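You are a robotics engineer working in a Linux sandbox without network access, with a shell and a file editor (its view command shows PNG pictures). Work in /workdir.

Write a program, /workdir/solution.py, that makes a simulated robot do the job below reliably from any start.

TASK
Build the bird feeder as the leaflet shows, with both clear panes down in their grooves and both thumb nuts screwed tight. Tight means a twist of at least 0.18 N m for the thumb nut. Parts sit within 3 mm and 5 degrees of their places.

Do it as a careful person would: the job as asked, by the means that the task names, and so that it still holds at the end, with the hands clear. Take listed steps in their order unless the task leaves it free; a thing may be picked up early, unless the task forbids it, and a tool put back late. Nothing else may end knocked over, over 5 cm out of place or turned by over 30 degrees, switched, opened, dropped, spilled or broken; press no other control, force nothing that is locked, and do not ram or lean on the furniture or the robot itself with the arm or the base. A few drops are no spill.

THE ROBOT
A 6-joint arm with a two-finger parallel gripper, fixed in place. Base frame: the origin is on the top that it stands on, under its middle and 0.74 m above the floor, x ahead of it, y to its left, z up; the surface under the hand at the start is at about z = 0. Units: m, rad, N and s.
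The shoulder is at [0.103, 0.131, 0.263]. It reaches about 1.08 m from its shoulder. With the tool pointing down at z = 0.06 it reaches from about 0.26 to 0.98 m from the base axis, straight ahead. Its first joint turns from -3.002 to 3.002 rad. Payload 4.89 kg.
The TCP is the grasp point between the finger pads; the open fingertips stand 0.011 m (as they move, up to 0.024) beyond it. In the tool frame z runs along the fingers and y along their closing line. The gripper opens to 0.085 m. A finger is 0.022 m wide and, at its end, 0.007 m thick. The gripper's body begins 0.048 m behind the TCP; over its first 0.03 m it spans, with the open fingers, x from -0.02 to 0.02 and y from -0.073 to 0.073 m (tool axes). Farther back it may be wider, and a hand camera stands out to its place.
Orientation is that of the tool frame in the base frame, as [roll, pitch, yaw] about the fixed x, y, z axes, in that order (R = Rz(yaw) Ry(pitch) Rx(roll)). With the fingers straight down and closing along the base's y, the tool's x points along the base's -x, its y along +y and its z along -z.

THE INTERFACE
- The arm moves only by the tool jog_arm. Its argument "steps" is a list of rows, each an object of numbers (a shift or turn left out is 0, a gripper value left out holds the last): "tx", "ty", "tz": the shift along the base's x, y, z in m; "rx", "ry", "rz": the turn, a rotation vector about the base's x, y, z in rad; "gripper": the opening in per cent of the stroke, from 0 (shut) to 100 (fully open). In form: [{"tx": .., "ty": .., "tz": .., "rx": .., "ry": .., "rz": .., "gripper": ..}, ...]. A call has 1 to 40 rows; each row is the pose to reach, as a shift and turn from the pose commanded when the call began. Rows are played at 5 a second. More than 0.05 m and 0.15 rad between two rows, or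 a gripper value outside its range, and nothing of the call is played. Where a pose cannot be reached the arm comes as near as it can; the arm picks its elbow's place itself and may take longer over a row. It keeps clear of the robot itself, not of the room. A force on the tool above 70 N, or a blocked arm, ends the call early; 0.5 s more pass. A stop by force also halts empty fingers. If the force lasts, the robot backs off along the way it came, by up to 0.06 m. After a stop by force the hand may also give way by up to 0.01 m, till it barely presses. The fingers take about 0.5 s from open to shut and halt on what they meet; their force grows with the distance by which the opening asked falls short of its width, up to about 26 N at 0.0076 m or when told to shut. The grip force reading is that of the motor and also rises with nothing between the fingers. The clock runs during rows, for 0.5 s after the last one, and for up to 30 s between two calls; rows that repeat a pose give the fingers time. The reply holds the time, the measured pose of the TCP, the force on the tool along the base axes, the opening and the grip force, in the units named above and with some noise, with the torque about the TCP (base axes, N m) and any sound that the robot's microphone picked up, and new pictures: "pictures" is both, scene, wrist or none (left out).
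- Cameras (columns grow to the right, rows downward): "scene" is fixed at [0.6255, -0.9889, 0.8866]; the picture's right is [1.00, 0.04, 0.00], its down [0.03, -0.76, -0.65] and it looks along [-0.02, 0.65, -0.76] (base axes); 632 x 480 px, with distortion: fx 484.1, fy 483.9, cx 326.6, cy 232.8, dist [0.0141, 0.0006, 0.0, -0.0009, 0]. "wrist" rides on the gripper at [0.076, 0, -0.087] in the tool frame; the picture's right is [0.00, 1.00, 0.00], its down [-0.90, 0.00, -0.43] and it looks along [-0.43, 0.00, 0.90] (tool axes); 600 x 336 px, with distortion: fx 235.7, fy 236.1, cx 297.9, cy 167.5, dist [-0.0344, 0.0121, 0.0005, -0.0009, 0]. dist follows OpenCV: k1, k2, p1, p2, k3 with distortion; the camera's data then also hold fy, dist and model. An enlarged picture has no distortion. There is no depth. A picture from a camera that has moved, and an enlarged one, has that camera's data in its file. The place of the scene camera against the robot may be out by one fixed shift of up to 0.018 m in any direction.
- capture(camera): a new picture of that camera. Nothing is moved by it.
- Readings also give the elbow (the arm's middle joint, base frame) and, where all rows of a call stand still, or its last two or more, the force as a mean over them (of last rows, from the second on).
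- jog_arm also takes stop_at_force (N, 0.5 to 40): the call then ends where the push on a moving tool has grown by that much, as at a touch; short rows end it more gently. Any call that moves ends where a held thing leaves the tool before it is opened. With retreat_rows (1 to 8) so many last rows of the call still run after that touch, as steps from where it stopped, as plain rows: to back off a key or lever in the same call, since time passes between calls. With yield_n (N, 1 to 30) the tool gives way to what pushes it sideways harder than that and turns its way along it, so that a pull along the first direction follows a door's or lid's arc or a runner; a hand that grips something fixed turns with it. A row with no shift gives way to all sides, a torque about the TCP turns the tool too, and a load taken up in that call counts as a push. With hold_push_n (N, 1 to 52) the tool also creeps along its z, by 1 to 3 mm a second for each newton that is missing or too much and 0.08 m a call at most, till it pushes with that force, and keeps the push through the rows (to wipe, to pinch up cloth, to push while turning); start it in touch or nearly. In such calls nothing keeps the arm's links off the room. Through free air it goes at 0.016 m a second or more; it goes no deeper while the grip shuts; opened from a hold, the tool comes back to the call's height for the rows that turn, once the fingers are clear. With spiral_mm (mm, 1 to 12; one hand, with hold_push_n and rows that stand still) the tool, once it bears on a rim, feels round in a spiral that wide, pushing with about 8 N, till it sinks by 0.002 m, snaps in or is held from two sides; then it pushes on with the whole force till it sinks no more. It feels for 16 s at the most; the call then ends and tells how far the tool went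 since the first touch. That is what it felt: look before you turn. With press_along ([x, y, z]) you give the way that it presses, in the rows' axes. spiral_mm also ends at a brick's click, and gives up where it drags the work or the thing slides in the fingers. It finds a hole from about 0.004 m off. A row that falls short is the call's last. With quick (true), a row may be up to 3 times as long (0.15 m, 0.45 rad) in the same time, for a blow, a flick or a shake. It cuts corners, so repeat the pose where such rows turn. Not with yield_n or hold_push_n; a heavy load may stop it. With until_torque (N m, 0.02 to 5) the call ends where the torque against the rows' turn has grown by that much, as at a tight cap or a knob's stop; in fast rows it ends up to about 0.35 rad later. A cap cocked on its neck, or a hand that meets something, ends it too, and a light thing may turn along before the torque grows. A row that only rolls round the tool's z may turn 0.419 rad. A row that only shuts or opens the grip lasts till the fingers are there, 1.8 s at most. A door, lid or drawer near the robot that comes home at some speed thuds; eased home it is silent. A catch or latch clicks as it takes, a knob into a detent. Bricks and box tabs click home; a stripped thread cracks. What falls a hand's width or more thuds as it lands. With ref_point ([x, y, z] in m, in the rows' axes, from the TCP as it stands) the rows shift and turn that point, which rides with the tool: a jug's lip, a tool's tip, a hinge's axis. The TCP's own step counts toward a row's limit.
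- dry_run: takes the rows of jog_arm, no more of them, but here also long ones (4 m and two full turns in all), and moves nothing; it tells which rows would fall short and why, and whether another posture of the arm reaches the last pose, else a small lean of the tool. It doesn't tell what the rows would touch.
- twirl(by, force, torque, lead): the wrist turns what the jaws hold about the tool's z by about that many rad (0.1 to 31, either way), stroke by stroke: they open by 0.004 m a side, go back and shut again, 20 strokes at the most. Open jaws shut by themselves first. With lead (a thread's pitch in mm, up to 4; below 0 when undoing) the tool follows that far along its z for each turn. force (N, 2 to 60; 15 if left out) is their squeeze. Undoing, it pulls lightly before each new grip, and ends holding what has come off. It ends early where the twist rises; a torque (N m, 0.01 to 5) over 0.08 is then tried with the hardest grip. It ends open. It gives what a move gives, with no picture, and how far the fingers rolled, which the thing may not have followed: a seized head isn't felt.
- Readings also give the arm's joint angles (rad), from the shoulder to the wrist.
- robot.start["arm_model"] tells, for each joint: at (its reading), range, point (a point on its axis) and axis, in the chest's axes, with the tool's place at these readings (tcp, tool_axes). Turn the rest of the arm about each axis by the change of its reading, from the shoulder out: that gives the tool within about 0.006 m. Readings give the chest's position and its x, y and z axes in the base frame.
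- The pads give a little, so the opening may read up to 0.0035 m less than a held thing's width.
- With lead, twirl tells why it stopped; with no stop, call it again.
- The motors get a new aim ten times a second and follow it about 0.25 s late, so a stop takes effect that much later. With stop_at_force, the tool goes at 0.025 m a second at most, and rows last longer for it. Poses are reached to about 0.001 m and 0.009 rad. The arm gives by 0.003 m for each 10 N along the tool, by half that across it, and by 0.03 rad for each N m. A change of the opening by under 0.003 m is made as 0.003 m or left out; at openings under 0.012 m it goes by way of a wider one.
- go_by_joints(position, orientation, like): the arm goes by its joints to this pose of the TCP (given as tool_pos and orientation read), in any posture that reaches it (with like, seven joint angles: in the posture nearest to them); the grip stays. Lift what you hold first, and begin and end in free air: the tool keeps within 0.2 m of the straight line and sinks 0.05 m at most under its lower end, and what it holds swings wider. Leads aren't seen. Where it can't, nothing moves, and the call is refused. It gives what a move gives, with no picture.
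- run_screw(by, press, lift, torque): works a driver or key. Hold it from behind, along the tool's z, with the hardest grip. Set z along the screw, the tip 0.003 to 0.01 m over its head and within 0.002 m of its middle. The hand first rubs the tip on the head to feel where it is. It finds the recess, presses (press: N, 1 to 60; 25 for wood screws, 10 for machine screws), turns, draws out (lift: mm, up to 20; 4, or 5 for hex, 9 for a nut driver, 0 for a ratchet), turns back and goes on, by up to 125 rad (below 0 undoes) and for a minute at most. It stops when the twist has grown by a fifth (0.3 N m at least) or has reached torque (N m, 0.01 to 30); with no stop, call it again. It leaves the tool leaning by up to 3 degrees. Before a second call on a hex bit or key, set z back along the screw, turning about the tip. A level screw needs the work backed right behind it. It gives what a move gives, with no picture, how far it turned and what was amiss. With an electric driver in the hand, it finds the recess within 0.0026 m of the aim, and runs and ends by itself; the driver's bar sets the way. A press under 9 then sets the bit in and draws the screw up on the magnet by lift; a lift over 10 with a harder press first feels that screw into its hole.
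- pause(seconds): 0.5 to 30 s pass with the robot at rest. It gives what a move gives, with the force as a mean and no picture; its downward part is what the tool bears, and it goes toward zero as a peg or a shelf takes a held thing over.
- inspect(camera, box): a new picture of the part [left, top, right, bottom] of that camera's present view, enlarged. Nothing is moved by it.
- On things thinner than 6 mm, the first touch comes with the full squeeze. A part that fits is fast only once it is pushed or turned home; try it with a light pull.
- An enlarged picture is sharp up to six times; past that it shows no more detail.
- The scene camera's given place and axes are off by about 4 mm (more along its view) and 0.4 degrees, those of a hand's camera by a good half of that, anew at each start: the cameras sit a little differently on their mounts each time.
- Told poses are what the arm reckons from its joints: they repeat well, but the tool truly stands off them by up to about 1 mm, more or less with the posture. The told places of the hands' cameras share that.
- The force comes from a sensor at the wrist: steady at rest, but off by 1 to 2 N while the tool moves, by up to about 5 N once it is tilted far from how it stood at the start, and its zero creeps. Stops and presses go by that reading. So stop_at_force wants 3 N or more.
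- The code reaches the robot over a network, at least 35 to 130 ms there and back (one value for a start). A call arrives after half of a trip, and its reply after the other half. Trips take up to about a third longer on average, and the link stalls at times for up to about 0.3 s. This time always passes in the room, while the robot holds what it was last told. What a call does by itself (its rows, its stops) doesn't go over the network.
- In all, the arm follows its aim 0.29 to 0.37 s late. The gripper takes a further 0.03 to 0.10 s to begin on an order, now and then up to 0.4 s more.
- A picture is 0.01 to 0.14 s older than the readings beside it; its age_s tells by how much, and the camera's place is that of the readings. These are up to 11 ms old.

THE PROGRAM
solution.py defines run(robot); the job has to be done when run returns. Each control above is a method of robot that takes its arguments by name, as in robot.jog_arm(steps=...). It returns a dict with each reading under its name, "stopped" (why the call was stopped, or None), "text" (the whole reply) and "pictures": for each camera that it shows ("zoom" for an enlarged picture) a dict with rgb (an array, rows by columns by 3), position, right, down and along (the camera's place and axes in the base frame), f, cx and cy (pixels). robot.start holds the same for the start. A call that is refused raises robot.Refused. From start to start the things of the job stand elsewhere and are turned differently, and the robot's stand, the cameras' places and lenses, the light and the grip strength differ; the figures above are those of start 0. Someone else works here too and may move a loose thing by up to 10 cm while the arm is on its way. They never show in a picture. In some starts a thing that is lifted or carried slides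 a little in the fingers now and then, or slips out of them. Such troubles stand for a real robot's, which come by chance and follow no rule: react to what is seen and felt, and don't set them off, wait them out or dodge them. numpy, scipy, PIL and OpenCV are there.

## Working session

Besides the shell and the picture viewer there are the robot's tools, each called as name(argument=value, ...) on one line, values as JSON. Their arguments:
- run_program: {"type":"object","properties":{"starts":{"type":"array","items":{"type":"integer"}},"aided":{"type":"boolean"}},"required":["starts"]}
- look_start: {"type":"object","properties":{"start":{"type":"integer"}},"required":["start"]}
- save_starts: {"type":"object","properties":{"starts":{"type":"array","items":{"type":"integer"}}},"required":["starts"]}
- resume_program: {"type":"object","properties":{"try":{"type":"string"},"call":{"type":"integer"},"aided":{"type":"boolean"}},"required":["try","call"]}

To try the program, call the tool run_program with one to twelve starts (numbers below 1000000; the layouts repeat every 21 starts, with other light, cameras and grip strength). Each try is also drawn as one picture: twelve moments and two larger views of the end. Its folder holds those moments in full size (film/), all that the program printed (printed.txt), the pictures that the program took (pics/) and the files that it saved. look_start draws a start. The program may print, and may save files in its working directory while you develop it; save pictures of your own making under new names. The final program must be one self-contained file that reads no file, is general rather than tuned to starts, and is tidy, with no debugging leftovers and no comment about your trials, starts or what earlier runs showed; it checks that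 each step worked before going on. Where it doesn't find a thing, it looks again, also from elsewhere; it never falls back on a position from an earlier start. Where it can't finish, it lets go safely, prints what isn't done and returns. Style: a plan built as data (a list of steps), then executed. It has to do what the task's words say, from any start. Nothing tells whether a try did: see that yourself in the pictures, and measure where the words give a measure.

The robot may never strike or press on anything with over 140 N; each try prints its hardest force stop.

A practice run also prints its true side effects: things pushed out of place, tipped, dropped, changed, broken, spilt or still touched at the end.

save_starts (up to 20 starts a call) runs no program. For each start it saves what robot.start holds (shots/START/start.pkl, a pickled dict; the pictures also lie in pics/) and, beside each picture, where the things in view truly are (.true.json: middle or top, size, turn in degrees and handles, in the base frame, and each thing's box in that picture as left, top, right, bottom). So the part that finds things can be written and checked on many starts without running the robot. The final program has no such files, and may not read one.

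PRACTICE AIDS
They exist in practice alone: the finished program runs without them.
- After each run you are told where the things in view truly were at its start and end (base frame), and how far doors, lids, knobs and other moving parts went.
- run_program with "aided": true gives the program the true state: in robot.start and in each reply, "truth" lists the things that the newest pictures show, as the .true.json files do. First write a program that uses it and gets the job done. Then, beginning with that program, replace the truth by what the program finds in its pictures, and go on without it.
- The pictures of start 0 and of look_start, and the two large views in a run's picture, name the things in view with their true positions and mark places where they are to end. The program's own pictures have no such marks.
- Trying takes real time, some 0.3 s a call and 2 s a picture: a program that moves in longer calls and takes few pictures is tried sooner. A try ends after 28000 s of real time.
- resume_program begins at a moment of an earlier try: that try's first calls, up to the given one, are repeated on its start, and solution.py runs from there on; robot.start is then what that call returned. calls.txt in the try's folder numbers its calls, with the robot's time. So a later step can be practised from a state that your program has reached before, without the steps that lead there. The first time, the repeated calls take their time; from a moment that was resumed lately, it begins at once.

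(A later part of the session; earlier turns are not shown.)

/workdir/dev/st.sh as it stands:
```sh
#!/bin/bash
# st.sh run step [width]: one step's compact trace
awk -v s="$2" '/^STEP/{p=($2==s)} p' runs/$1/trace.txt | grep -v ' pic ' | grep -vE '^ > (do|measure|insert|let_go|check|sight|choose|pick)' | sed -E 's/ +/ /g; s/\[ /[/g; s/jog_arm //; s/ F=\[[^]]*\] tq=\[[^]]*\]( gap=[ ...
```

```bash
cd /workdir; cat src/80_build.py
```

```text
# ---------------------------------------------------------------- building

IN_HAND = leeway(1.2, 0.5, 2, 0.5, 2, 0.5)
SEATED = leeway(2, 2, 2, 2, 2, 2)


def best_fit(fits, doubt=0.3):
    """The best of the fits. The first one is the likeliest, and those turned away from it are doubted."""
    return max(fits, key=lambda found: found.match + 0.06 * (found is fits[0])
               - doubt * min(apart(found.T, fits[0].T)[1] / (25 * DEG), 1))


class Builder(Scout):
    """Takes the parts and puts them in their places."""

    def __init__(self, robot):
        super().__init__(robot)
        self.parts = {}         # step: the part that has been chosen for it
        self.done = set()       # the steps whose parts are in their places
        self.tight = set()      # the nuts that have been screwed tight

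    # Taking a part

    def clear_of(self, part, T, grip, way, margin):
        """The tool at T drawn back along the way until the fingertips are above the part and what stands with it."""
        near = self.bench.group(part.carrier)[0] if part.carrier and part.carrier.kind.holds else [part]
        rise = max(thing.skin[:, 2].max() for thing in near) + margin - apply(T, fingertips(grip.width))[:, 2].min()
        return shifted(T, way * min(rise / way[2], 0.1))

    def over(self, part, transfer):
        return self.clear_of(part, transfer.take(part), transfer.grip, transfer.pick.way, 15 * MM)

    def lift(self, part, transfer):
        """The way from the grip to where the part can go straight up."""
        take = transfer.take(part)
        if transfer.pick.way is UP:
            return [take]
        return [shifted(T, UP * 3 * MM) for T in (take, self.over(part, transfer))]

    def choose(self, part, step):
        """The easiest transfer of a part to its place or else to where it is better to take, and the way to it."""
        for berth in chain([Berth(self.floor, step.settings, step.travel)], stages(self.bench, part)):
            for transfer in islice(transfers(self.bench, part, berth), 6):
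                path, lift = self.route(self.over(part, transfer), transfer.pick.opening), self.lift(part, transfer)
                carry = path and next(routes(self.bench, lift[-1], transfer.hover, transfer.grip.width, part,
                                             inverse(transfer.grip.tool)), None)
                if carry and self.arm.reaches([*thinned(path, 14), *lift, *thinned(carry, 23),
                                               shifted(transfer.hover, -UP * (berth.travel + HOVER))]):
                    return transfer, path
        return None

    def approach(self, part, path, opening):
        """Brings the hand over a part and returns whether all is still where it was."""
        before = part.T
        self.travel(path[-1], opening, path)
        gone = self.sight(part)
        if gone:
            self.find_again(gone)
        return not gone and apart(before, part.T)[0] < 5 * MM

    def pick(self, part, transfer):
        arm, grip, lift = self.arm, transfer.grip, self.lift(part, transfer)
        take, over = transfer.take(part), self.over(part, transfer)
        self.go(over)
        arm.move(take, step=4 * MM, stop_at_force=6)
        trouble = apart(arm.T, take)[0] > 2.5 * MM and f"the fingers met something on their way to the {part.kind.name}"
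        if not trouble:
            arm.grip(0.0)
            if not -min(4.5 * MM, grip.width / 2) < arm.gap - grip.width < 2.5 * MM:
                trouble = f"the fingers shut to {arm.gap / MM:.0f} mm instead of on the {part.kind.name}"
                arm.grip(transfer.pick.opening)
        if trouble:
            self.go(over, step=10 * MM)
            self.bench.lose(part)
            raise Trouble(trouble)
        local = inverse(arm.T) @ part.T @ transfer.turn
        aside = apply(local, np.multiply(grip.pinch.point, MM))[1]
        part.put(arm.T @ shifted(local, (0, -aside, 0)), arm)
        self.hold = arm.gap
        if len(lift) > 1:
            self.go(*lift, step=8 * MM)

    def drag(self, part):
        """Slides a part with the fingertips to where it may be easier to take. Returns whether there was a way."""
        arm = self.arm
        for H, shift in islice(drags(self.bench, part), 8):
            path = self.route(shifted(H, -H[:3, 2] * 0.07))
            if path and arm.reaches([*thinned(path, 30), H, shifted(H, shift)]):
                if self.approach(part, path, 0.0):
                    self.go(shifted(H, UP * 8 * MM), step=10 * MM)
                    if not self.touch(shifted(H, -UP * 22 * MM), step=1.5 * MM, stop_at_force=4):
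                        self.go(shifted(arm.aim, -UP * 3.5 * MM))
                        self.touch(shifted(arm.aim, shift), step=4 * MM, stop_at_force=15)
                    part.put(shifted(part.T, (arm.T - H)[:3, 3] * [1, 1, 0]))
                    self.go(shifted(arm.aim, UP * 0.05), step=12 * MM)
                return True
        return False

    def stand_up(self, part):
        """Tips a gable that lies flat up onto its foot. Returns whether there was a way."""
        arm, before = self.arm, part.T
        for (over, *arc, away), upright in islice(tilts(self.bench, part), 6):
            path = self.route(over, STROKE)
            if path and arm.reaches([*thinned(path, 18), *arc, away]):
                if self.approach(part, path, STROKE):
                    take, *arc, away, upright = (part.T @ inverse(before) @ T for T in (*arc, away, upright))
                    self.bench.lose(part)
                    arm.move(take, step=4 * MM, stop_at_force=6)
                    arm.grip(0.0)
                    if abs(arm.gap - SKEW) < 8 * MM and arm.move(*arc, stop_at_force=15):
                        self.bench.regain(part, upright)
                    arm.grip(STROKE)
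                    self.go(shifted(arm.aim, (away - arc[-1])[:3, 3] if part in self.bench.things else UP * 0.05),
                            step=8 * MM)
                return True
        return False

    # Setting it down

    def measure(self, transfer, touched=False):
        """Fits the berth and the held part in the same views, and returns the tool pose that seats the part."""
        part, arm, berth, shape = self.held, self.arm, transfer.berth, self.held.kind.shape
        target = apply(berth.T @ transfer.seat, shape.skin)
        target[:, 2] = target[:, 2].min() + berth.travel
        points = np.vstack([target, part.skin])
        views = arm.look_twice(points)
        seen = self.refit(berth.carrier, views) if berth.carrier else np.eye(4)
        views += self.overlook(points, berth.carrier, seen) if berth.carrier else []
        pinch = pose(apply(part.T, np.multiply(transfer.grip.pinch.point, MM)), arm.T[:3, :3])
        others, local, fits = self.bench.solids([part]), inverse(pinch) @ part.T, []
        bite = tip_of(arm.gap) - apply(part.local, shape.skin)[:, 2].min()
        for pitches, enough in (((0,), 0.85 + touched), ((4, -4, 9, -9), 0.75), ((15, -15, 22, -22, 30, -30), 0.7),
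                                ((38, -38, 46, -46, 54, -54, 62, -62, 70, -70), 0)):
            for pitch, slide in product(pitches, (0, -5 * MM, *np.arange(5 * MM, min(bite + 2 * MM, HOVER), 5 * MM))):
                T = shifted(pinch @ pose(turn=rot((0, pitch * DEG, 0))) @ local, -UP * slide)
                fits.append(fit(shape, T, views, IN_HAND, 3.5 * MM, others, pinch))
            best = best_fit(fits, 0.22 if touched else 0.32)
            if best.match > enough:
                break
        part.put(best.T, arm)
        goal = part.kind.nearest(seen @ transfer.seat, part.T) @ inverse(part.local)
        if best.match < 0.3 or self.bench.hand_room(goal, arm.gap, (part,)) < -1 * MM:
            raise Trouble(f"the {part.kind.name} sits askew in the fingers")
        return goal

    def lower(self, goal, travel, push):
        """Lowers the part toward its seat until it bears, slowest where it enters. Returns how far it is short."""
        arm, entry = self.arm, goal[2, 3] + travel
        path, bottom = [arm.aim], goal[2, 3] - (1.5 * MM if travel else 5 * MM)
        for height, step in ((entry + 4 * MM, 4), (entry - 5 * MM, 1.3), (goal[2, 3] + 5 * MM, 5), (bottom, 1.1)):
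            if bottom <= height < path[-1][2, 3]:
                path += straight(path[-1], at_height(goal, height), step * MM)
        if not self.touch(*path, stop_at_force=push) and arm.T[2, 3] > goal[2, 3] + 2 * MM:
            # The hand gives way after a stop, so it feels its way down once more.
            self.touch(at_height(goal, max(arm.T[2, 3] - 6 * MM, bottom)), step=0.6 * MM, stop_at_force=push)
        return arm.T[2, 3] - goal[2, 3]

    def dips_in(self, goal, travel):
        """Dips a long part into its guides and tells whether it is free; one end that catches would tip it over."""
        arm, entry = self.arm, goal[2, 3] + travel
        force, torque = arm.force, arm.torque
        free = self.touch(*straight(arm.aim, at_height(goal, entry + 3 * MM), 3 * MM),
                          *straight(at_height(goal, entry + 3 * MM), at_height(goal, entry - 4.5 * MM), 1 * MM),
                          stop_at_force=5)
        return free and arm.force[2] - force[2] < 2.5 and abs((arm.torque - torque) @ arm.T[:3, 1]) < 0.1

    def feel(self, entering):
        """Works a part loose that bears: round in a spiral at the entry, and with a wriggle farther down."""
        arm, about = self.arm, pose(self.held.place)
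        if entering:
            arm.press(12, [arm.aim] * 2, spiral_mm=3)
        else:
            arm.press(10, [about @ flat(yaw=k * DEG) @ inverse(about) @ arm.aim
                           for k in (0, 0.7, 1.4, 2, 1.4, 0.7, 0, -0.7, -1.4, -2, -1.4, -0.7, 0, 0)])
        self.mind_grip()

    def insert(self, transfer):
        """Lowers the held part into its berth, going by sight and then by feel."""
        arm, part, travel, aside = self.arm, self.held, transfer.berth.travel, np.zeros(3)
        long = travel and np.ptp(apply(transfer.seat, part.kind.shape.skin)[:, :2], axis=0).max() > 0.12
        for attempt in range(6):
            goal = shifted(self.measure(transfer), aside)
            self.touch(shifted(goal, UP * (travel + 10 * MM)), step=5 * MM, stop_at_force=8)
            for push in (6, 10, 14):
                wary = long and attempt < 3 and push == 6
                if (not wary or self.dips_in(goal, travel)) and self.lower(goal, travel, push) < (2 if travel else 8) * MM:
                    return
                before, goal = part.skin, self.measure(transfer, touched=True)
                short, rise = arm.T[2, 3] - goal[2, 3], (part.skin - before)[:, 2]
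                if long and np.ptp(rise) > 4 * MM:
                    aside = 0.5 * aside + unit((part.place - before[rise.argmax()]) * [1, 1, 0]) * MM
                    break
                if short < 2 * MM:
                    return
                if short > travel + (-8 if wary else 5) * MM:
                    break
                self.feel(short > travel - 4 * MM)
                if arm.T[2, 3] - goal[2, 3] < 2 * MM:
                    return
                goal = at_height(arm.aim, goal[2, 3])
            self.go(at_height(arm.aim, max(goal[2, 3] + travel, arm.aim[2, 3]) + HOVER), step=10 * MM)
        raise Trouble(f"the {part.kind.name} doesn't go into its place")

    def let_go(self, part, transfer):
        arm, holder = self.arm, transfer.berth.carrier
        part.put(part.T, holder if holder and holder.kind.holds else None)
        arm.grip(transfer.put.opening)
        self.go(self.clear_of(part, arm.aim, transfer.grip, UP, 20 * MM), step=12 * MM)

    def free_hand(self):
        """Sets down what the hand holds, at a free place if it can get to one."""
        part, arm = self.held, self.arm
        grip = Grip(inverse(part.local), Pinch(apply(inverse(part.local), UP * 0.01) / MM, self.hold / MM, 2))
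        for berth in stages(self.bench, part):
            seats = np.concatenate([seat @ turns_of(part.kind, seat) for seat in berth.seats])
            put = stance(self.bench, part.kind, grip, berth.T @ seats, (part,))
            transfer = put and Transfer(grip, np.eye(4), put, berth, seats[put.index], put)
            path = put and self.route(transfer.hover)
            if path:
                self.travel(transfer.hover, path=path)
                self.lower(shifted(transfer.hover, -UP * (berth.travel + HOVER)), berth.travel, 6)
                break
        else:
            self.touch(at_height(arm.aim, 0.0), step=5 * MM, stop_at_force=6)
        self.bench.lose(part)
        arm.grip(arm.gap + 12 * MM)

    # Nuts

    def twirl(self, part):
        """Runs the nut between the fingers down until it is tight."""
        arm = self.arm
        part.put(part.T)
        for twist in TWISTS:
            arm.note(arm.call("twirl", by=25.0, force=30, torque=twist, lead=PITCH))
            if arm.stopped:
                if "torque" in arm.stopped:
                    self.tight.add(part)
                break

    def tighten(self, part):
        """Takes a nut that stands on its rod from straight above, and screws it down."""
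        arm, grip = self.arm, min(grips(NUT), key=lambda grip: grip.cost + grip.tool[2, 2])
        frames = pose(part.place - NUT.shape.middle) @ NUT.likes
        best = stance(self.bench, NUT, grip, frames, (part,))
        if not best:
            raise Trouble("the hand can't stand over the thumb nut")
        take = frames[best.index] @ grip.tool
        self.travel(shifted(take, UP * 30 * MM), best.opening)
        arm.move(take, step=4 * MM, stop_at_force=6)
        self.twirl(part)
        self.go(shifted(arm.aim, UP * 35 * MM), step=12 * MM)

    # Checking

    def judge(self, part, step, views, seen):
        """Fits a part at and above its place on the floor that shows at `seen`. Returns that and its rival's match."""
        shape, others = part.kind.shape, self.bench.solids([part])
        seat = part.kind.nearest(seen @ step.seat, part.T)
        fits = [fit(shape, T, views, SEATED, 3.5 * MM, others, pose(apply(T, shape.middle)))
                for T in (shifted(seat, UP * rise * MM) for rise in (0, 6, 12))]
        best = best_fit(fits)
        best.colour = likeness(shape, best.T, views, others)[1, 0]
        part.put(self.floor.T @ inverse(seen) @ best.T, part.carrier)
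        return best, max([found.match for found in fits if apart(found.T, best.T)[0] > 3 * MM], default=0)

    def shows_from_all_sides(self, part, step):
        views = self.look_at(part.place, part.kind.shape.radius + 0.04, 20 * DEG, (60, 180, -60))
        return sure(self.judge(part, step, views, self.refit(self.floor, views))[0])

    def check(self, part, step):
        """Fits a part that has been let go of at its place, and looks from other sides where that leaves a doubt."""
        views = self.arm.look_twice(part.skin)
        seen = self.refit(self.floor, views)
        best, rival = self.judge(part, step, views + self.overlook(part.skin, self.floor, seen), seen)
        plain = best.match > max(0.7, rival + 0.1) and step.holds(part, self.floor, step.thread * MM)
        if not plain and not self.shows_from_all_sides(part, step):
            self.bench.lose(part)
        else:
            self.review(views)

    def review(self, views):
        """Takes back the steps whose parts no longer show in their places."""
        parts = {step: self.parts[step] for step in PLAN if step in self.done}
        fits = [fit(part.kind.shape, part.T, views, SEATED / 2, 3 * MM, self.bench.solids([part]), pose(part.place))
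                for part in parts.values()]
        for (step, part), found in zip(parts.items(), fits):
            if found.count > 60 and found.match < 0.5:
                if not (self.shows_from_all_sides(part, step) and step.holds(part, self.floor)):
                    self.done.remove(step)
                    self.bench.lose(part)

    def audit(self):
        """Looks the feeder over from two sides."""
        views = self.look_at(self.floor.place, 0.16, sides=(70, -110))
        self.refit(self.floor, views)
        self.review(views)

    # The steps

    def bring(self, part, step, transfer, path):
        """Takes a part and puts it in its place, or down where it is better to take."""
        if self.approach(part, path, transfer.pick.opening):
            self.pick(part, transfer)
            self.travel(transfer.hover)
            self.insert(transfer)
            arrived = transfer.berth.carrier is self.floor
            if arrived and step.thread and tilt_of(self.arm.T) > 177 * DEG:
                self.twirl(part)
            self.let_go(part, transfer)
            if arrived:
                self.check(part, step)

    def advance(self, step, part):
        """Does the next thing that a part needs on its way to its place."""
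        if self.held:
            self.free_hand()
        elif part not in self.bench.things:
            self.find_part(part)
            self.audit()
        elif step.thread and step.holds(part, self.floor, step.thread * MM):
            self.tighten(part)
            self.check(part, step)
        elif choice := self.choose(part, step):
            self.bring(part, step, *choice)
        elif part.carrier or not (part.kind is GABLE and self.stand_up(part) or self.drag(part)):
            self.bench.lose(part)
            raise Trouble(f"no grip reaches the {part.kind.name}")

    def fetch(self, kind):
        """The nearest part of a kind that no step has yet."""
        if all(part in self.parts.values() for part in self.bench.all(kind)):
            self.take_stock(self.look_at(self.floor.place, 0.3) + self.look_farther())
        free = [part for part in self.bench.all(kind) + self.bench.lost if part.kind is kind
                and part not in self.parts.values()]
        return min(free, key=lambda part: math.dist(part.place, self.floor.place), default=Thing(kind, self.floor.T))

    def do(self, step):
        """Takes a step one move farther, and marks it as done when its part is in place."""
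        part = self.parts[step] = self.parts.get(step) or self.fetch(step.kind)
        if not self.seated(step, part):
            self.advance(step, part)
        if self.seated(step, part):
            part.put(part.kind.nearest(self.floor.T @ step.seat, part.T), self.floor)
            self.done.add(step)
            if len(self.done) == len(PLAN):
                self.audit()

    def seated(self, step, part):
        return (part in self.bench.things and not part.carrier and step.holds(part, self.floor)
                and (part in self.tight or not step.thread))

    def build(self):
        """Works on the first step that isn't done until none is left, or one has used up its tries."""
        self.survey()
        tries = dict.fromkeys(PLAN, 30)
        while step := next((step for step in PLAN if step not in self.done), None):
            if tries[step] <= 0:
                raise Trouble(f"the {step.kind.name} can't be put in its place")
            tries[step] -= 1
            try:
                self.do(step)
            except Trouble as trouble:
                print(f"Trouble with the {step.kind.name}: {trouble}")
                tries[step] -= 1

    def withdraw(self):
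        """Leaves the hand empty and well above everything."""
        if self.held:
            self.free_hand()
        self.go(within_reach(at_height(self.arm.aim, max(HIGH, self.arm.aim[2, 3]))), step=20 * MM)


def run(robot):
    builder = Builder(robot)
    for job in (builder.build, builder.withdraw):
        try:
            job()
        except Trouble as trouble:
            print("Stopped:", trouble)
    left = [step.kind.name for step in PLAN if step not in builder.done]
    print("Not done: " + ", ".join(left) if left else "The bird feeder is built.")
```

```bash
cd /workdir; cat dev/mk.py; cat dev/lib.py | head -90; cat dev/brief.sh
```

```text
"""mk.py [upto=N] [resume=RUN:s5|c123] [drops=step:share,...] [exp=file] [final=1] -> builds solution.py"""
import sys, glob, pickle, base64, re
o=dict(a.split('=') for a in sys.argv[1:]); res=''
src=''.join(open(f).read() for f in sorted(glob.glob('/workdir/src/*.py')))
if 'final' in o: open('/workdir/solution.py','w').write(src); sys.exit()
if 'resume' in o:
    d,i=o['resume'].split(':'); st=pickle.load(open('/workdir/runs/'+d+'/log.pkl','rb'))['states'][i]
    res=base64.b64encode(pickle.dumps(st)).decode(); print('resume at call',st['call'])
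names='survey look_round take_stock settle_scene_camera do advance choose sight find_part find_holder make_out pick measure insert let_go free_hand twirl tighten check audit review drag stand_up shows_from_all_sides'.split()
tr=[n for n in names if re.search(r'def %s\(self'%n,src)]
open('/workdir/solution.py','w').write(src+f"\nUPTO={o.get('upto',99)}\nRESUME={res!r}\nTRACED={tr}\nDROPS={{{o.get('drops','')}}}\n"+open('/workdir/exp/dev_tail.py').read()+(open(o['exp']).read() if 'exp' in o else ''))
import sys, pickle, glob, json, time, os
sys.path.insert(0,'/workdir/dev')
from mont import mont

for _f in sorted(glob.glob('/workdir/src/*.py')):
    exec(compile(open(_f).read(),_f,'exec'))
np.set_printoptions(precision=2,suppress=True,linewidth=170)
def overlay(view, items, k=2, others=(), label=None, gamma=0.7):
    im=cv2.resize(view.rgb[:,:,::-1],None,fx=k,fy=k,interpolation=cv2.INTER_CUBIC)
    im=(255*(im/255.)**gamma).astype(np.uint8)
    for shape,T in items:
        P,_=outline(shape.edges,T,view.eye); s=view.sees(P,np.concatenate([shape.solids_at(T),np.reshape(others,(-1,FACES,4))]))
        for u,v in view.project(P[s])[0]:
            cv2.circle(im,(int(((u+.5)*k-.5)*8),int(((v+.5)*k-.5)*8)),8 if k>1.2 else 4,(255,255,0),-1,cv2.LINE_AA,3)
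    if label: cv2.putText(im,label,(5,18),0,0.55,(0,255,255),1)
    return im
def shapefit(build, par, T, views, freedom, mount=None, reaches=(3,3,2,2,1.5,1,1,.8,.6,.6), others=(), sig=2.0, fixed=()):
    par=dict(par); names=[n for n in par if n not in fixed]
    for reach in reaches:
        reach*=MM; S=build(**par); Ss=[build(**{**par,n:par[n]+1e-5}) for n in names]; rows=[]
        for v in views:
            P,D=outline(S.edges,T,v.eye); s=v.sees(P,np.concatenate([S.solids_at(T),np.reshape(others,(-1,FACES,4))]))
            if not s.any(): continue
            o,w,m,sc=v.edge_offsets(P[s],D[s],reach)
            mv=[sg*p@F[:3,:3] for sg,F in ((1,T),(-1,v.camera)) for p in (m,np.cross(P[s]-F[:3,3],m))]
            sh=[np.sum((outline(x.edges,T,v.eye)[0][s]-P[s])*m,1)/1e-5 if len(x.edges)==len(P) else 0*o for x in Ss]
            rows.append(np.column_stack([o,w,0.08*MM+0.4/sc,*mv,*sh]))
        R=np.vstack(rows); sp=np.maximum(np.concatenate([freedom,[3*MM]*3+[.3*DEG]*3 if mount else np.zeros(6),[sig]*len(names)]),1e-9)
        o,w,nz,J=R[:,0],R[:,1],R[:,2],R[:,3:]*sp; c=np.zeros(len(sp))
        for _ in range(5):
            t=w/(1+((o-J@c)/(nz+reach/4))**2)**2/(3*nz)**2
            c=np.linalg.solve(J.T*t@J+np.eye(len(sp)),J.T@(t*o))
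        res=o-J@c; c*=sp; T=twisted(T,c[:6])
        if mount: mount.twist=mount.twist+c[6:12]
        for n,d in zip(names,c[12:]): par[n]+=d
    inl=(abs(res)<2.5*nz)&(w>.08)
    print({k:round(float(v),2) for k,v in par.items()},'pos',T[:3,3]*1000,'yaw %.2f'%(yaw_of(T)/DEG),'tilt %.2f match %.3f rms %.3f'%(tilt_of(T)/DEG,inl.mean(),res[inl].std()*1000))
    return par,T
def mounts_of(log):
    w=[l for l in log if l['cam']=='wrist'][0]; c=[l for l in log if l['cam']=='scene'][0]
    return {'wrist':Mount(inverse(w['T'])@told_place(w['pic'])),'scene':Mount(told_place(c['pic']))}
def view_of(l, mounts):
    sc=hand_shape(round(l['gap']*1000)).solids_at(l['T'])
    return View(l['pic'],mounts['wrist'],l['T'],sc[:5]) if l['cam']=='wrist' else View(l['pic'],mounts['scene'],np.eye(4),np.concatenate([sc,Posture(l['T']).solids()]))
def views_of(log, tags, mounts, zoom=None):
    return [view_of(l,mounts) for l in log if l['tag'].startswith(tags) and (zoom is None or l['zoom']==zoom)]
def true_floor(D):
    t=D['truth'][0] if isinstance(D['truth'],list) else D['truth']['things'][0]
    return flat(*t['centre'][:2],0,t['yaw']*DEG)
def load_world(s):
    W=pickle.load(open(f'/workdir/dev/world{s}.pkl','rb')); B=Bench()
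    K={k.name:k for k in (FLOOR,LEAFLET,ROOF,STAND,PEG_BLOCK,PERCH_RACK,DISH,ROLL,WEDGE,NUT,WASHER)}
    for n,T in W['things']:
        if n in K: B.add(K[n],T)
    return B
KINDS = {k.name: k for k in list(globals().values()) if isinstance(k, Kind)}
class Run:
    """a run's log.pkl: R.view(i), R.bench(i), R.show(i, names)"""
    def __init__(self, name):
        self.D=pickle.load(open(f'/workdir/runs/{name}/log.pkl','rb')); self.log=self.D['log']; self.old=name<'018'
        self.mounts={k:Mount(t) for k,(t,w) in self.D['mounts'].items()}
        for k,(t,w) in self.D['mounts'].items(): self.mounts[k].twist=w
    def view(self,i):
        l=self.log[i]
        if 'rgb' not in l['pic']: l['pic']['rgb']=cv2.imdecode(l['pic']['png'],1)
        return view_of(l,self.mounts)
    def bench(self,i=None,world=None):
        w=world or (self.log[i]['world'] if i is not None else self.D['world']); B=Bench()
        arm=Thing(None,self.log[-1 if i is None else i]['T'])
        B.things=[Thing(KINDS[n],T@PERCH.rests[0] if n=='perch' and self.old else T) for n,T,c in w]; B.pedestal=B.things[0]; B.arm=arm
        for t,(n,T,c) in zip(B.things,w): t.carrier=arm if c==-2 else None if c==-1 else B.things[c]
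        B.chart_table()
        return B
    def show(self,i,names=None,k=1,at=None):
        B=self.bench(i if at is None else at)
        B.arm.local=self.log[i]['T']
        return overlay(self.view(i),[(t.kind.shape,t.T) for t in B.things[1:] if names is None or t.kind.name in names],k,B.solids(),'%d %s #%d'%(i,self.log[i]['tag'],self.log[i]['call']))
def sheet(ims,cols=2,out='/workdir/dev/o.png',w=None):
    w=w or ims[0].shape[1]; ims=[cv2.resize(i,(w,int(i.shape[0]*w/i.shape[1])),interpolation=cv2.INTER_AREA) for i in ims]
    h=max(i.shape[0] for i in ims); S=np.zeros((h*((len(ims)+cols-1)//cols),w*cols,3),np.uint8)
    for n,i in enumerate(ims): S[n//cols*h:n//cols*h+i.shape[0],n%cols*w:n%cols*w+w]=i
    cv2.imwrite(out,S)
def find(R,tag,name=None,zoom=None,cam=None):
    out=[]
    for i,l in enumerate(R.log):
        held=[n for n,T,c in l['world'] if c==-2]
        if l['tag']==tag and (name is None or name in held) and zoom in (None,l['zoom']) and cam in (None,l['cam']): out.append(i)
    return out
def at_call(R,call): return [i for i,l in enumerate(R.log) if l['call']==call][0]
exec(open('/workdir/dev/top.py').read())
#!/bin/bash
# brief.sh RUN step [n]: decisions in a step
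awk -v s="STEP $2 " 'index($0,"STEP ")==1{on=(index($0,s)==1)} on' runs/$1/trace.txt | grep -E '^ (< |! |\* |> (advance|drag|stand_up|pick|insert|tighten))|STOP' | grep -v make_out | cut -c1-${4:-170} | head -${3:-40}
```

```bash
cd /workdir; dev/brief.sh 029_start66 9 40; echo ------; dev/brief.sh 029_start63 0 60
```

```text
 > advance gable gable c371
 < choose cost 0.4 pinch (0, 0, 98) lean 0 open 34 berth feeder floor
 > pick gable  
 * dev drop
 ! advance: the gable left the fingers
 > advance gable gable c384
 < found [385.3 -77.3 115.7] [173.83, -45.01, 0.88] gable stand
 > advance gable gable c420
 < choose cost 9.2 pinch (38, 0, 14) lean 59 open 34 berth table
 < sight gone gable stand
 < found [372.7 -86.2   0. ] [-0.0, 0.0, 126.91] 
 > advance gable gable c429
 < choose cost 9.2 pinch (38, 0, 14) lean 59 open 34 berth table
 < sight gone gable stand
 < found [372.3 -86.5   0. ] [0.0, 0.0, 126.96] 
 > advance gable gable c438
 < choose cost 9.2 pinch (38, 0, 14) lean 59 open 34 berth table
 < sight gone gable stand
 < found [372.7 -86.2   0. ] [-0.0, 0.0, 126.96] 
 > advance gable gable c447
 < choose cost 9.2 pinch (38, 0, 14) lean 59 open 34 berth table
 < sight gone gable stand
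 < found [372.4 -85.9   0. ] [-0.0, 0.0, 126.88] 
 > advance gable gable c456
 < choose cost 9.2 pinch (38, 0, 14) lean 59 open 34 berth table
 < sight gone gable stand
 < found [372.8 -86.4   0. ] [-0.0, 0.0, 126.97] 
 > advance gable gable c465
 < choose cost 9.2 pinch (38, 0, 14) lean 59 open 34 berth table
 < sight gone gable stand
 < found [372.5 -86.1   0. ] [-0.0, 0.0, 126.89] 
 > advance gable gable c474
 < choose cost 9.2 pinch (38, 0, 14) lean 59 open 34 berth table
 < sight gone gable stand
 < found [372.8 -86.4   0. ] [-0.0, 0.0, 127.02] 
 > advance gable gable c483
 < choose cost 9.2 pinch (38, 0, 14) lean 59 open 34 berth table
 < sight gone gable stand
 < found [372.7 -86.5   0. ] [-0.0, 0.0, 126.93] 
 > advance gable gable c492
------
 > advance seed wedge seed wedge c28
 < choose cost 1.3 pinch (22, 0, 7.5) lean 0 open 56 berth feeder floor
 > pick seed wedge  
 * dev drop
 ! advance: the seed wedge left the fingers
 > advance seed wedge seed wedge c41
 < found [ 394.4 -372.1   21.3] [84.67, 130.81, 41.25] 
 > advance seed wedge seed wedge c65
 > drag seed wedge 
   #73 jog_arm n=22 stop_a=4 d=[ -0.   0. -30.] t=134 at [ 401.5 -369.8   53.6] F=[-0.2 -0.2  0.4] tq=[0.01, -0.04, 0.01] gap=0.0 g=0 STOP stops so far: 1, the hardest at
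 > advance seed wedge seed wedge c76
 > drag seed wedge 
 < sight gone seed wedge
 < found [ 392.1 -372.9   21.3] [83.88, 131.49, 41.46] 
 > advance seed wedge seed wedge c95
 > drag seed wedge 
   #103 jog_arm n=22 stop_a=4 d=[  0.   0. -30.] t=183 at [ 398.8 -370.4   53.2] F=[-0.3 -0.8  0.4] tq=[0.06, -0.05, 0.04] gap=0.0 g=19 STOP stops so far: 1, the hardest 
 > advance seed wedge seed wedge c106
 > drag seed wedge 
 < sight gone seed wedge
 < found [ 392.3 -372.9   21.3] [83.94, 131.45, 41.44] 
 > advance seed wedge seed wedge c125
 > drag seed wedge 
   #133 jog_arm n=22 stop_a=4 d=[ -0.   -0.  -30.1] t=232 at [ 399.5 -369.3   50.2] F=[ 0.2 -0.5  0.9] tq=[0.01, -0.04, 0.02] gap=0.0 g=20 STOP stops so far: 1, the harde
 > advance seed wedge seed wedge c136
 > drag seed wedge 
 < sight gone seed wedge
 < found [ 394.  -373.4   21.3] [83.85, 131.52, 41.47] 
 > advance seed wedge seed wedge c155
 > drag seed wedge 
   #163 jog_arm n=22 stop_a=4 d=[ -0.  -0. -30.] t=281 at [ 401.2 -370.1   51.7] F=[-0.2 -0.6  1. ] tq=[0.0, -0.05, 0.01] gap=0.0 g=19 STOP stops so far: 1, the hardest a
 > advance seed wedge seed wedge c166
 > drag seed wedge 
 < sight gone seed wedge
 < found [ 393.9 -373.3   21.3] [83.84, 131.53, 41.47] 
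 > advance seed wedge seed wedge c185
 > drag seed wedge 
   #193 jog_arm n=21 stop_a=4 d=[  0.   0. -30.] t=330 at [ 400.4 -370.5   52.9] F=[ 0.4 -0.6  0.5] tq=[0.03, 0.04, 0.03] gap=0.0 g=18 STOP stops so far: 1, the hardest a
 > advance seed wedge seed wedge c196
 > drag seed wedge 
 < sight gone seed wedge
 < found [ 393.8 -373.6   21.3] [83.77, 131.59, 41.49] 
 > advance seed wedge seed wedge c215
 > drag seed wedge 
   #223 jog_arm n=21 stop_a=4 d=[ -0.  -0. -30.] t=378 at [ 400.5 -370.2   53.2] F=[-0.4 -0.2  0.9] tq=[-0.04, -0.11, 0.01] gap=0.0 g=19 STOP stops so far: 1, the hardest
 > advance seed wedge seed wedge c226
 > drag seed wedge 
 < sight gone seed wedge
 < found [ 393.7 -373.7   21.3] [83.75, 131.61, 41.5] 
 > advance seed wedge seed wedge c245
 > drag seed wedge 
   #253 jog_arm n=21 stop_a=4 d=[ -0.   -0.1 -30. ] t=426 at [ 400.2 -370.4   53.3] F=[-0.3 -0.7  1. ] tq=[0.0, -0.08, -0.02] gap=0.0 g=16 STOP stops so far: 1, the harde
 > advance seed wedge seed wedge c256
 > drag seed wedge 
 < sight gone seed wedge
 < found [ 394.2 -373.5   21.3] [83.01, 132.23, 41.69] 
 > advance seed wedge seed wedge c275
 > drag seed wedge 
   #283 jog_arm n=22 stop_a=4 d=[  0.   0. -30.] t=475 at [ 400.7 -370.4   53.1] F=[-0.3 -0.5  0.6] tq=[0.03, -0.06, 0.03] gap=0.0 g=20 STOP stops so far: 1, the hardest 
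 > advance seed wedge seed wedge c286
```

```bash
cd /workdir; dev/st.sh 029_start63 0 200 | sed -n 1,200p | grep -n -A14 'drag seed' | head -40; cat dev/top.py | head -50; cat exp/dev_tail.py | wc -l; cat dev/v.py
```

```text
48: > drag seed wedge 
49- #68 n=16 d=[-204.9 -146.3 -173. ] at [401.1 -368.6 121.8] F=[0.1 0. 0.2] gap=0.0 g=19 
50- fit[sight] seed wedge m=0.99 n=228 moved [-0.1 0.1 -0.5] [0.03, -0.03, 0.03]
51- sure? 0.99+1.00 at [394.2 -372.2 21.8]
52- #72 n=8 d=[0. -0. -62.] at [401.3 -369.1 60. ] F=[-0.2 -0.2 -0.3] gap=0.0 g=19 
53- #73 n=22 stop_a=4 d=[-0. 0. -30.] at [401.5 -369.8 53.6] gap=0.0 g=0 STOP stops so far: 1, the hardest at 70 N | row 8: the force on the tool passed its limit at 70 N (the readings are from after the
54- #74 n=2 d=[0. 0. -3.5] at [402.2 -369.9 53.2] gap=0.0 g=0 stops so far: 1, the hardest at 70 N
55- #75 n=22 stop_a=15 d=[-69.3 -40. 0. ] at [332.8 -409.7 49.8] gap=0.0 g=0 stops so far: 1, the hardest at 70 N
56- #76 n=6 d=[0. 0. 50.] at [332.6 -409.3 100.1] gap=0.0 g=0 stops so far: 1, the hardest at 70 N
57- > advance seed wedge seed wedge c76
58: > drag seed wedge 
59- #79 n=9 d=[0.1 -0.2 22.8] at [332.7 -409.9 122.5] gap=0.0 g=0 stops so far: 1, the hardest at 70 N
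60- fit[sight] seed wedge m=0.01 n=216 moved [-0. -0.1 -0.1] [0.0, 0.03, -0.04]
61- sure? 0.01+0.00 at [315.8 -424.9 21.8]
62- < sight gone seed wedge
63- > find_part seed wedge 
64- #83 n=8 d=[-36.8 54.6 108. ] at [295.9 -355.2 231.2] gap=85.3 g=0 stops so far: 1, the hardest at 70 N
65- #87 n=21 d=[7.9 -113.8 -0.1] at [304.2 -469. 230.7] gap=85.3 g=0 stops so far: 1, the hardest at 70 N
66- #91 n=24 d=[63.7 39.6 -20.7] at [366.9 -429. 209.9] gap=85.3 g=0 stops so far: 1, the hardest at 70 N
67- #92 n=14 d=[30.9 24.1 20.7] at [398.7 -405.2 230.8] gap=85.3 g=0 stops so far: 1, the hardest at 70 N
68- > make_out seed wedge 
69- fit[best_of] seed wedge m=0.38 n=522 moved [-1. -0. 0.5] [-0.31, 0.7, 1.54]
70- fit[best_of] seed wedge m=0.93 n=998 moved [0.8 -0.7 0.7] [-5.76, 1.1, -0.06]
71- fit[best_of] seed wedge m=0.93 n=998 moved [0. 0.5 3.2] [2.4, -0.97, -0.29]
72- fit[best_of] seed wedge m=0.56 n=1229 moved [-0.1 -0.7 -3.2] [-6.99, 5.5, -0.25]
--
87: > drag seed wedge 
88- (cpu 8 s)
89- #98 n=21 d=[0.5 35.5 -107.3] at [398.3 -369.2 123.1] F=[-0.1 -0.1 0.3] gap=0.0 g=19 stops so far: 1, the hardest at 70 N
90- fit[sight] seed wedge m=1.00 n=224 moved [0.3 0.3 -0.2] [0.02, -0.1, 0.13]
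91- sure? 1.00+1.00 at [392.1 -372.6 21.7]
92- #102 n=8 d=[0.1 -0.1 -62. ] at [398.5 -369.9 61.5] F=[0. -0.4 0.2] gap=0.0 g=19 stops so far: 1, the hardest at 70 N
93- #103 n=22 stop_a=4 d=[0. 0. -30.] at [398.8 -370.4 53.2] F=[-0.3 -0.8 0.4] gap=0.0 g=19 STOP stops so far: 1, the hardest at 70 N | row 9 (touch)
94- #104 n=2 d=[0. 0. -3.5] at [399.2 -370.7 53. ] F=[-0.7 -0.4 7.5] gap=0.0 g=20 stops so far: 1, the hardest at 70 N
95- #105 n=21 stop_a=15 d=[-69.3 -40. 0. ] at [329.8 -409.9 49.1] F=[0.1 0.1 -0.1] gap=0.0 g=19 stops so far: 1, the hardest at 70 N
96- #106 n=6 d=[0. 0. 50.] at [329.7 -410. 99.4] F=[0.2 -0.1 -0.7] gap=0.0 g=20 stops so far: 1, the hardest at 70 N
97- > advance seed wedge seed wedge c106
98: > drag seed wedge 
99- #109 n=9 d=[0.2 0.5 22.5] at [329.6 -409.2 122. ] F=[-0.2 0.2 0.2] gap=0.0 g=19 stops so far: 1, the hardest at 70 N
100- fit[sight] seed wedge m=0.02 n=218 moved [0. -0.2 -0.1] [0.0, -0.05, 0.07]
def top(B,extra=(),size=900,centre=None,span=1.5,hands=()):
    c=np.array(centre if centre is not None else B.all(FLOOR)[0].place[:2]); im=np.full((size,size,3),255,np.uint8)
    px=lambda P:np.rint(np.column_stack([(P[:,0]-c[0])/span+.5,.5-(P[:,1]-c[1])/span])*size).astype(np.int32)
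    if B.table is not None:
        G=square(1.3,.01).reshape(-1,3); cv2.polylines(im,[cv2.convexHull(px(G[B.inland(G)>0]))],True,(200,200,200))
    for t in list(B.things)+list(extra):
        cv2.polylines(im,[cv2.convexHull(px(t.skin))],True,(0,0,255) if t in extra else (0,0,0)); cv2.putText(im,t.kind.name[-6:],tuple(map(int,px(t.place[None])[0])),0,.35,(255,0,0))
    for T in hands: cv2.polylines(im,[cv2.convexHull(px(apply(T,hand_shape(50).skin)))],True,(0,160,0))
    cv2.circle(im,tuple(map(int,px(PIVOT[None])[0])),4,(0,0,255),-1)
    return im
def state(R,key):
    S=R.D['states'][key]; B=Bench(); th=[Thing(KINDS[n],T) for n,T,c in S['world']]; arm=Thing(None,S['aim'])
    for t,(n,T,c) in zip(th,S['world']): t.carrier=arm if c==-2 else None if c==-1 else th[c]
    n=len(th)-S['lost']; B.things,B.lost,B.pedestal=th[:n],th[n:],th[0]; B.chart_table()
    if 'walls' in S: B.table,B.walls=S['table'],S['walls']
    return B,S
def world_bench(s):
    w=pickle.load(open('/workdir/dev/worlds.pkl','rb'))[s]; B=Bench(); th=[Thing(KINDS[n],T) for n,T,c in w]
    for t,(n,T,c) in zip(th,w): t.carrier=None if c<0 else th[c]
    B.things,B.pedestal=th,th[0]; B.chart_table(); return B
def scatter(B,thing,rng,clear=10*MM):
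    things,shape=B.group(thing); T0=thing.T
    for _ in range(200):
        T=shifted(T0,heading(rng.uniform(0,7))*rng.uniform(.05,.1))@flat(yaw=rng.uniform(-.2,.2))
        if B.room(apply(T,shape.skin),0.0,things)>clear and B.inland(T[:3,3])>-.04 and B.vacant(shape,T,things): thing.put(T); return True
    return False
130
"""v.py RUN i,j,k [names|-|all] [cols] [width] -> dev/o.png"""
import sys; exec(open('/workdir/dev/lib.py').read())
R=Run(sys.argv[1]); names=sys.argv[3] if len(sys.argv)>3 else 'all'
names=None if names=='all' else names.split(',')
sheet([R.show(int(i),names) for i in sys.argv[2].split(',')],int(sys.argv[4]) if len(sys.argv)>4 else 2,w=int(sys.argv[5]) if len(sys.argv)>5 else 600)
```

```bash
cd /workdir; cat exp/dev_tail.py | cut -c1-220
```

```text
# ======================================================================== development only
import pickle, time, sys, traceback, base64
np.set_printoptions(precision=1, suppress=True, linewidth=200)
LOG, TRACE, CALLS, STATES = [], open('trace.txt', 'w'), [0], {}
KINDS = {k.name: k for k in list(globals().values()) if isinstance(k, Kind)}
def say(*a):
    print(*a, file=TRACE); TRACE.flush()
def brief(T):
    return '%s %s' % (T[:3, 3] * 1000, np.round(rotvec(T[:3, :3]) / DEG, 2).tolist())
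SKIP = ('time', 'tool_pos', 'orientation', 'contact_force', 'wrist_torque', 'finger_gap', 'gripper_force', 'joint angles', 'elbow', 'chest position', 'chest axes', 'mean force')
class Rec:
    def __init__(self, robot): self.robot, self.start, self.b, self.tag, self.Refused, self.cpu, self.t = robot, robot.start, None, '', robot.Refused, time.process_time(), 0
    def __getattr__(self, name):
        def call(**kw):
            CALLS[0] += 1
            if time.process_time() - self.cpu > 8: say('   (cpu %.0f s)' % (time.process_time() - self.cpu))
            r = getattr(self.robot, name)(**kw)
            for c, p in (r.get('pictures') or {}).items():
                p = dict(p); rgb = p.pop('rgb'); p['png'] = cv2.imencode('.webp', np.ascontiguousarray(rgb), [cv2.IMWRITE_WEBP_QUALITY, 97])[1]
                LOG.append(dict(tag=self.tag, call=CALLS[0], cam=kw.get('camera'), zoom=c == 'zoom', pic=p, T=self.b.arm.T, gap=self.b.arm.gap, truth=r.get('truth'), world=world(self.b), lost=[(t.kind.name, t.T) for t in
                say('   #%d pic %d %s %s' % (CALLS[0], len(LOG) - 1, kw.get('camera'), 'zoom' * (c == 'zoom')))
            if name == 'dry_run' and r.get('would fall short'): say('   #%d dry %s' % (CALLS[0], r['text'].replace('\n', ' ')[:200]))
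            if 'tool_pos' in r and name != 'dry_run':
                opts = {k: v for k, v in kw.items() if k != 'steps'}; self.t = r['time']
                last = kw['steps'][-1] if 'steps' in kw else {}
                text = [x for x in r['text'].split('\n') if x.split(':')[0] not in SKIP and not x.startswith('joints allow')]
                text = ' | '.join(text).replace(": the force on the tool changed by as much as was asked; the commanded pose now lies on the row's line, as far along as the tool got", ' (touch)')
                say('   #%d %s n=%d %s d=%s t=%.0f at %s F=%s tq=%s gap=%.1f g=%.0f %s%s' % (CALLS[0], name, len(kw.get('steps', [])), ','.join('%s=%s' % (k[:6], v) for k, v in opts.items() if k != 'press_along'), np.arr
            self.cpu = time.process_time()
            return r
        return call
def world(b, th=None):
    th = th or b.bench.things
    return [(t.kind.name, t.local.copy(), -2 if t.carrier is b.arm else th.index(t.carrier) if t.carrier else -1) for t in th]
def keep(b, key):
    th, a = b.bench.things + b.bench.lost, b.arm
    last = dict(tool_pos=a.T[:3, 3], orientation=Rotation.from_matrix(a.T[:3, :3]).as_euler('xyz'), finger_gap=a.gap, stopped=None, contact_force=a.force)
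    STATES[key] = dict(call=CALLS[0], world=world(b, th), lost=len(b.bench.lost), aim=a.aim, last=last, pics=PICS, mounts={k: (m.told, m.twist.copy()) for k, m in a.mounts.items()}, table=b.bench.table, walls=b.bench.wal
                       done={PLAN.index(s): th.index(b.parts[s]) for s in b.done}, parts={PLAN.index(s): th.index(p) for s, p in b.parts.items() if p in th}, tight=[th.index(p) for p in b.tight if p in th])
def restore(b, state):
    th = [Thing(KINDS[n], T) for n, T, c in state['world']]
    for t, (n, T, c) in zip(th, state['world']):
        t.carrier = b.arm if c == -2 else None if c == -1 else th[c]
    n = len(th) - state['lost']
    b.bench.things, b.bench.lost, b.bench.pedestal, b.hold = th[:n], th[n:], th[0], state['hold']
    b.bench.chart_table()
    if 'walls' in state: b.bench.table, b.bench.walls = state['table'], state['walls']
    b.done, b.tight = {PLAN[s] for s in state['done']}, {th[p] for p in state['tight']}
    b.parts = {PLAN[s]: th[p] for s, p in state.get('parts', state['done']).items()}
    for k, (told, twist) in state['mounts'].items():
        b.arm.mounts[k].told, b.arm.mounts[k].twist = told, twist
    b.arm.overview.told = b.arm.mounts['scene'].told
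    b.arm.aim, b.arm.moves = state['aim'], 8
class Upto(Exception): pass
def traced(cls, name):
    f = getattr(cls, name)
    def g(self, *a, **k):
        if name == 'do' and PLAN.index(a[0]) >= UPTO: raise Upto
        if name == 'do' and a[0] is not getattr(self, 'last_step', None): self.last_step = a[0]; say('STEP', PLAN.index(a[0]), a[0].kind.name, 'call', CALLS[0], 't=%.0f' % self.arm.robot.t); keep(self, 's%d' % PLAN.index
        if name == 'advance': keep(self, 'c%d' % CALLS[0])
        if name != 'do': say(' > %s %s' % (name, ' '.join(getattr(getattr(x, 'kind', x), 'name', '') for x in a)), 'c%d' % CALLS[0] if name == 'advance' else '')
        old, self.arm.robot.tag = self.arm.robot.tag, name
        try:
            r = f(self, *a, **k)
        except Trouble as e:
            if not getattr(e, 'said', 0): say(' ! %s: %s' % (name, e)); e.said = 1
            raise
        finally:
            self.arm.robot.tag = old
        if name == 'check': p = a[0]; say(' < check', 'LOST' * (p not in self.bench.things), brief(inverse(p.kind.nearest(self.floor.T @ a[1].seat, p.T)) @ p.T))
        if name == 'choose' and r: t = r[0]; say(' < choose cost %.1f pinch %s lean %.0f open %.0f berth %s' % (t.cost, t.grip.pinch.point, 180 - tilt_of(t.take(a[0])) / DEG, t.pick.opening * 1000, t.berth.carrier.kind.n
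        if name == 'sight' and r: say(' < sight gone', r.kind.name)
        if name in ('find_part', 'find_holder'): say(' < found', brief(a[0].T), a[0].carrier.kind.name if a[0].carrier else '')
        if name == 'make_out': say(' < make_out m=%.2f c=%.2f n=%d %s' % (r.match, r.colour, r.count, brief(r.T)))
        return r
    setattr(cls, name, g)
for _n in TRACED:
    traced(Builder, _n)
_fit = fit
def fit(shape, T, *a, **k):
    r = _fit(shape, T, *a, **k)
    who = sys._getframe(1); who = who.f_back.f_code.co_name if who.f_code.co_name.startswith('<') else who.f_code.co_name
    if who not in ('match_near', 'fit', 'make_out'):
        say('   fit[%s] %s m=%.2f n=%d moved %s' % (who, next((k.name for k in KINDS.values() if k.shape is shape), 'group'), r.match, r.count, brief(inverse(T) @ r.T)))
    return r
_sure = sure
def sure(f):
    if sys._getframe(1).f_code.co_name != 'take_stock': say('   sure? %.2f+%.2f at %s' % (f.match, f.colour, f.T[:3, 3] * 1000))
    return _sure(f)
if DROPS:
    _travel = Builder.travel
    def travel(self, goal, opening=None, path=None):
        step = next((i for i, s in enumerate(PLAN) if s not in self.done), None)
        if self.held and step in DROPS:
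            share = DROPS.pop(step); path = path or self.route(goal)
            self.go(*path[1:max(2, int(len(path) * share))], step=17 * MM); say(' * dev drop'); self.arm.grip(self.hold + 0.03); self.mind_grip()
        _travel(self, goal, opening, path)
    Builder.travel = travel
def run(robot):
    global PICS
    rec = Rec(robot)
    if -1 in DROPS:
        rng = np.random.default_rng(int(robot.start['pictures']['scene']['rgb'].sum()))
        w = np.array([1.5, 1, 1, .5, .5, 1.2, 1.2, .3, .3, 1, 1, 1, 1, 2, .6, .6, .5, .5])
        for k in rng.choice(18, DROPS.pop(-1), False, w / w.sum()):
            DROPS[int(k)] = round(float(rng.uniform(0.1, 0.3) if rng.random() < 0.55 else rng.uniform(0.3, 0.85)), 2)
        print('drops', dict(sorted(DROPS.items())))
    if RESUME:
        state = pickle.loads(base64.b64decode(RESUME)); CALLS[0] = state['call']
        pics = {c: dict(p, rgb=np.zeros(p['shape'], np.uint8)) for c, p in state['pics'].items()}
        rec.start = dict(rec.start if 'tool_pos' in rec.start else state['last'], pictures=pics)
    PICS = {c: dict({k: v for k, v in p.items() if k != 'rgb'}, shape=p['rgb'].shape) for c, p in rec.start['pictures'].items()}
    rec.b = b = Builder(rec)
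    try:
        if RESUME: restore(b, state); b.survey = lambda: None
        if 'experiment' in globals(): experiment(b)
        else:
            try: b.build()
            except Upto: pass
            except Trouble as e:
                print('Stopped:', e); say('STOPPED', e); rec.tag = 'end'; b.arm.look(); b.arm.look('scene')
            keep(b, 'end'); b.withdraw()
        print('left', [i for i, s in enumerate(PLAN[:UPTO]) if s not in b.done], 't=%.0f' % rec.t); say('END')
    except Exception as e:
        traceback.print_exc(file=TRACE); print('FAILED', repr(e))
    finally:
        TRACE.flush()
        pickle.dump(dict(log=LOG, states=STATES, world=world(b), mounts={k: (m.told, m.twist) for k, m in b.arm.mounts.items()}), open('log.pkl', 'wb'))
```

```bash
cd /workdir; grep -n 'pic ' runs/029_start63/trace.txt | sed -n 14,36p | tr '\n' ';'; python3 dev/v.py 029_start63 24,26,28,30 "seed wedge,washer" 2 600
```

```text
66:   #32 pic 13 wrist ;67:   #33 pic 14 wrist zoom;70:   #34 pic 15 scene ;83:   #44 pic 16 wrist ;84:   #45 pic 17 wrist zoom;86:   #48 pic 18 wrist ;87:   #49 pic 19 wrist zoom;90:   #53 pic 20 wrist ;91:   #54 pic 21 wrist zoom;92:   #55 pic 22 scene ;114:   #59 pic 23 wrist ;115:   #60 pic 24 wrist zoom;118:   #64 pic 25 wrist ;119:   #65 pic 26 wrist zoom;127:   #69 pic 27 wrist ;128:   #70 pic 28 wrist zoom;131:   #71 pic 29 scene ;142:   #80 pic 30 wrist ;143:   #81 pic 31 wrist zoom;149:   #84 pic 32 wrist ;150:   #85 pic 33 wrist zoom;152:   #88 pic 34 wrist ;153:   #89 pic 35 wrist zoom;
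```

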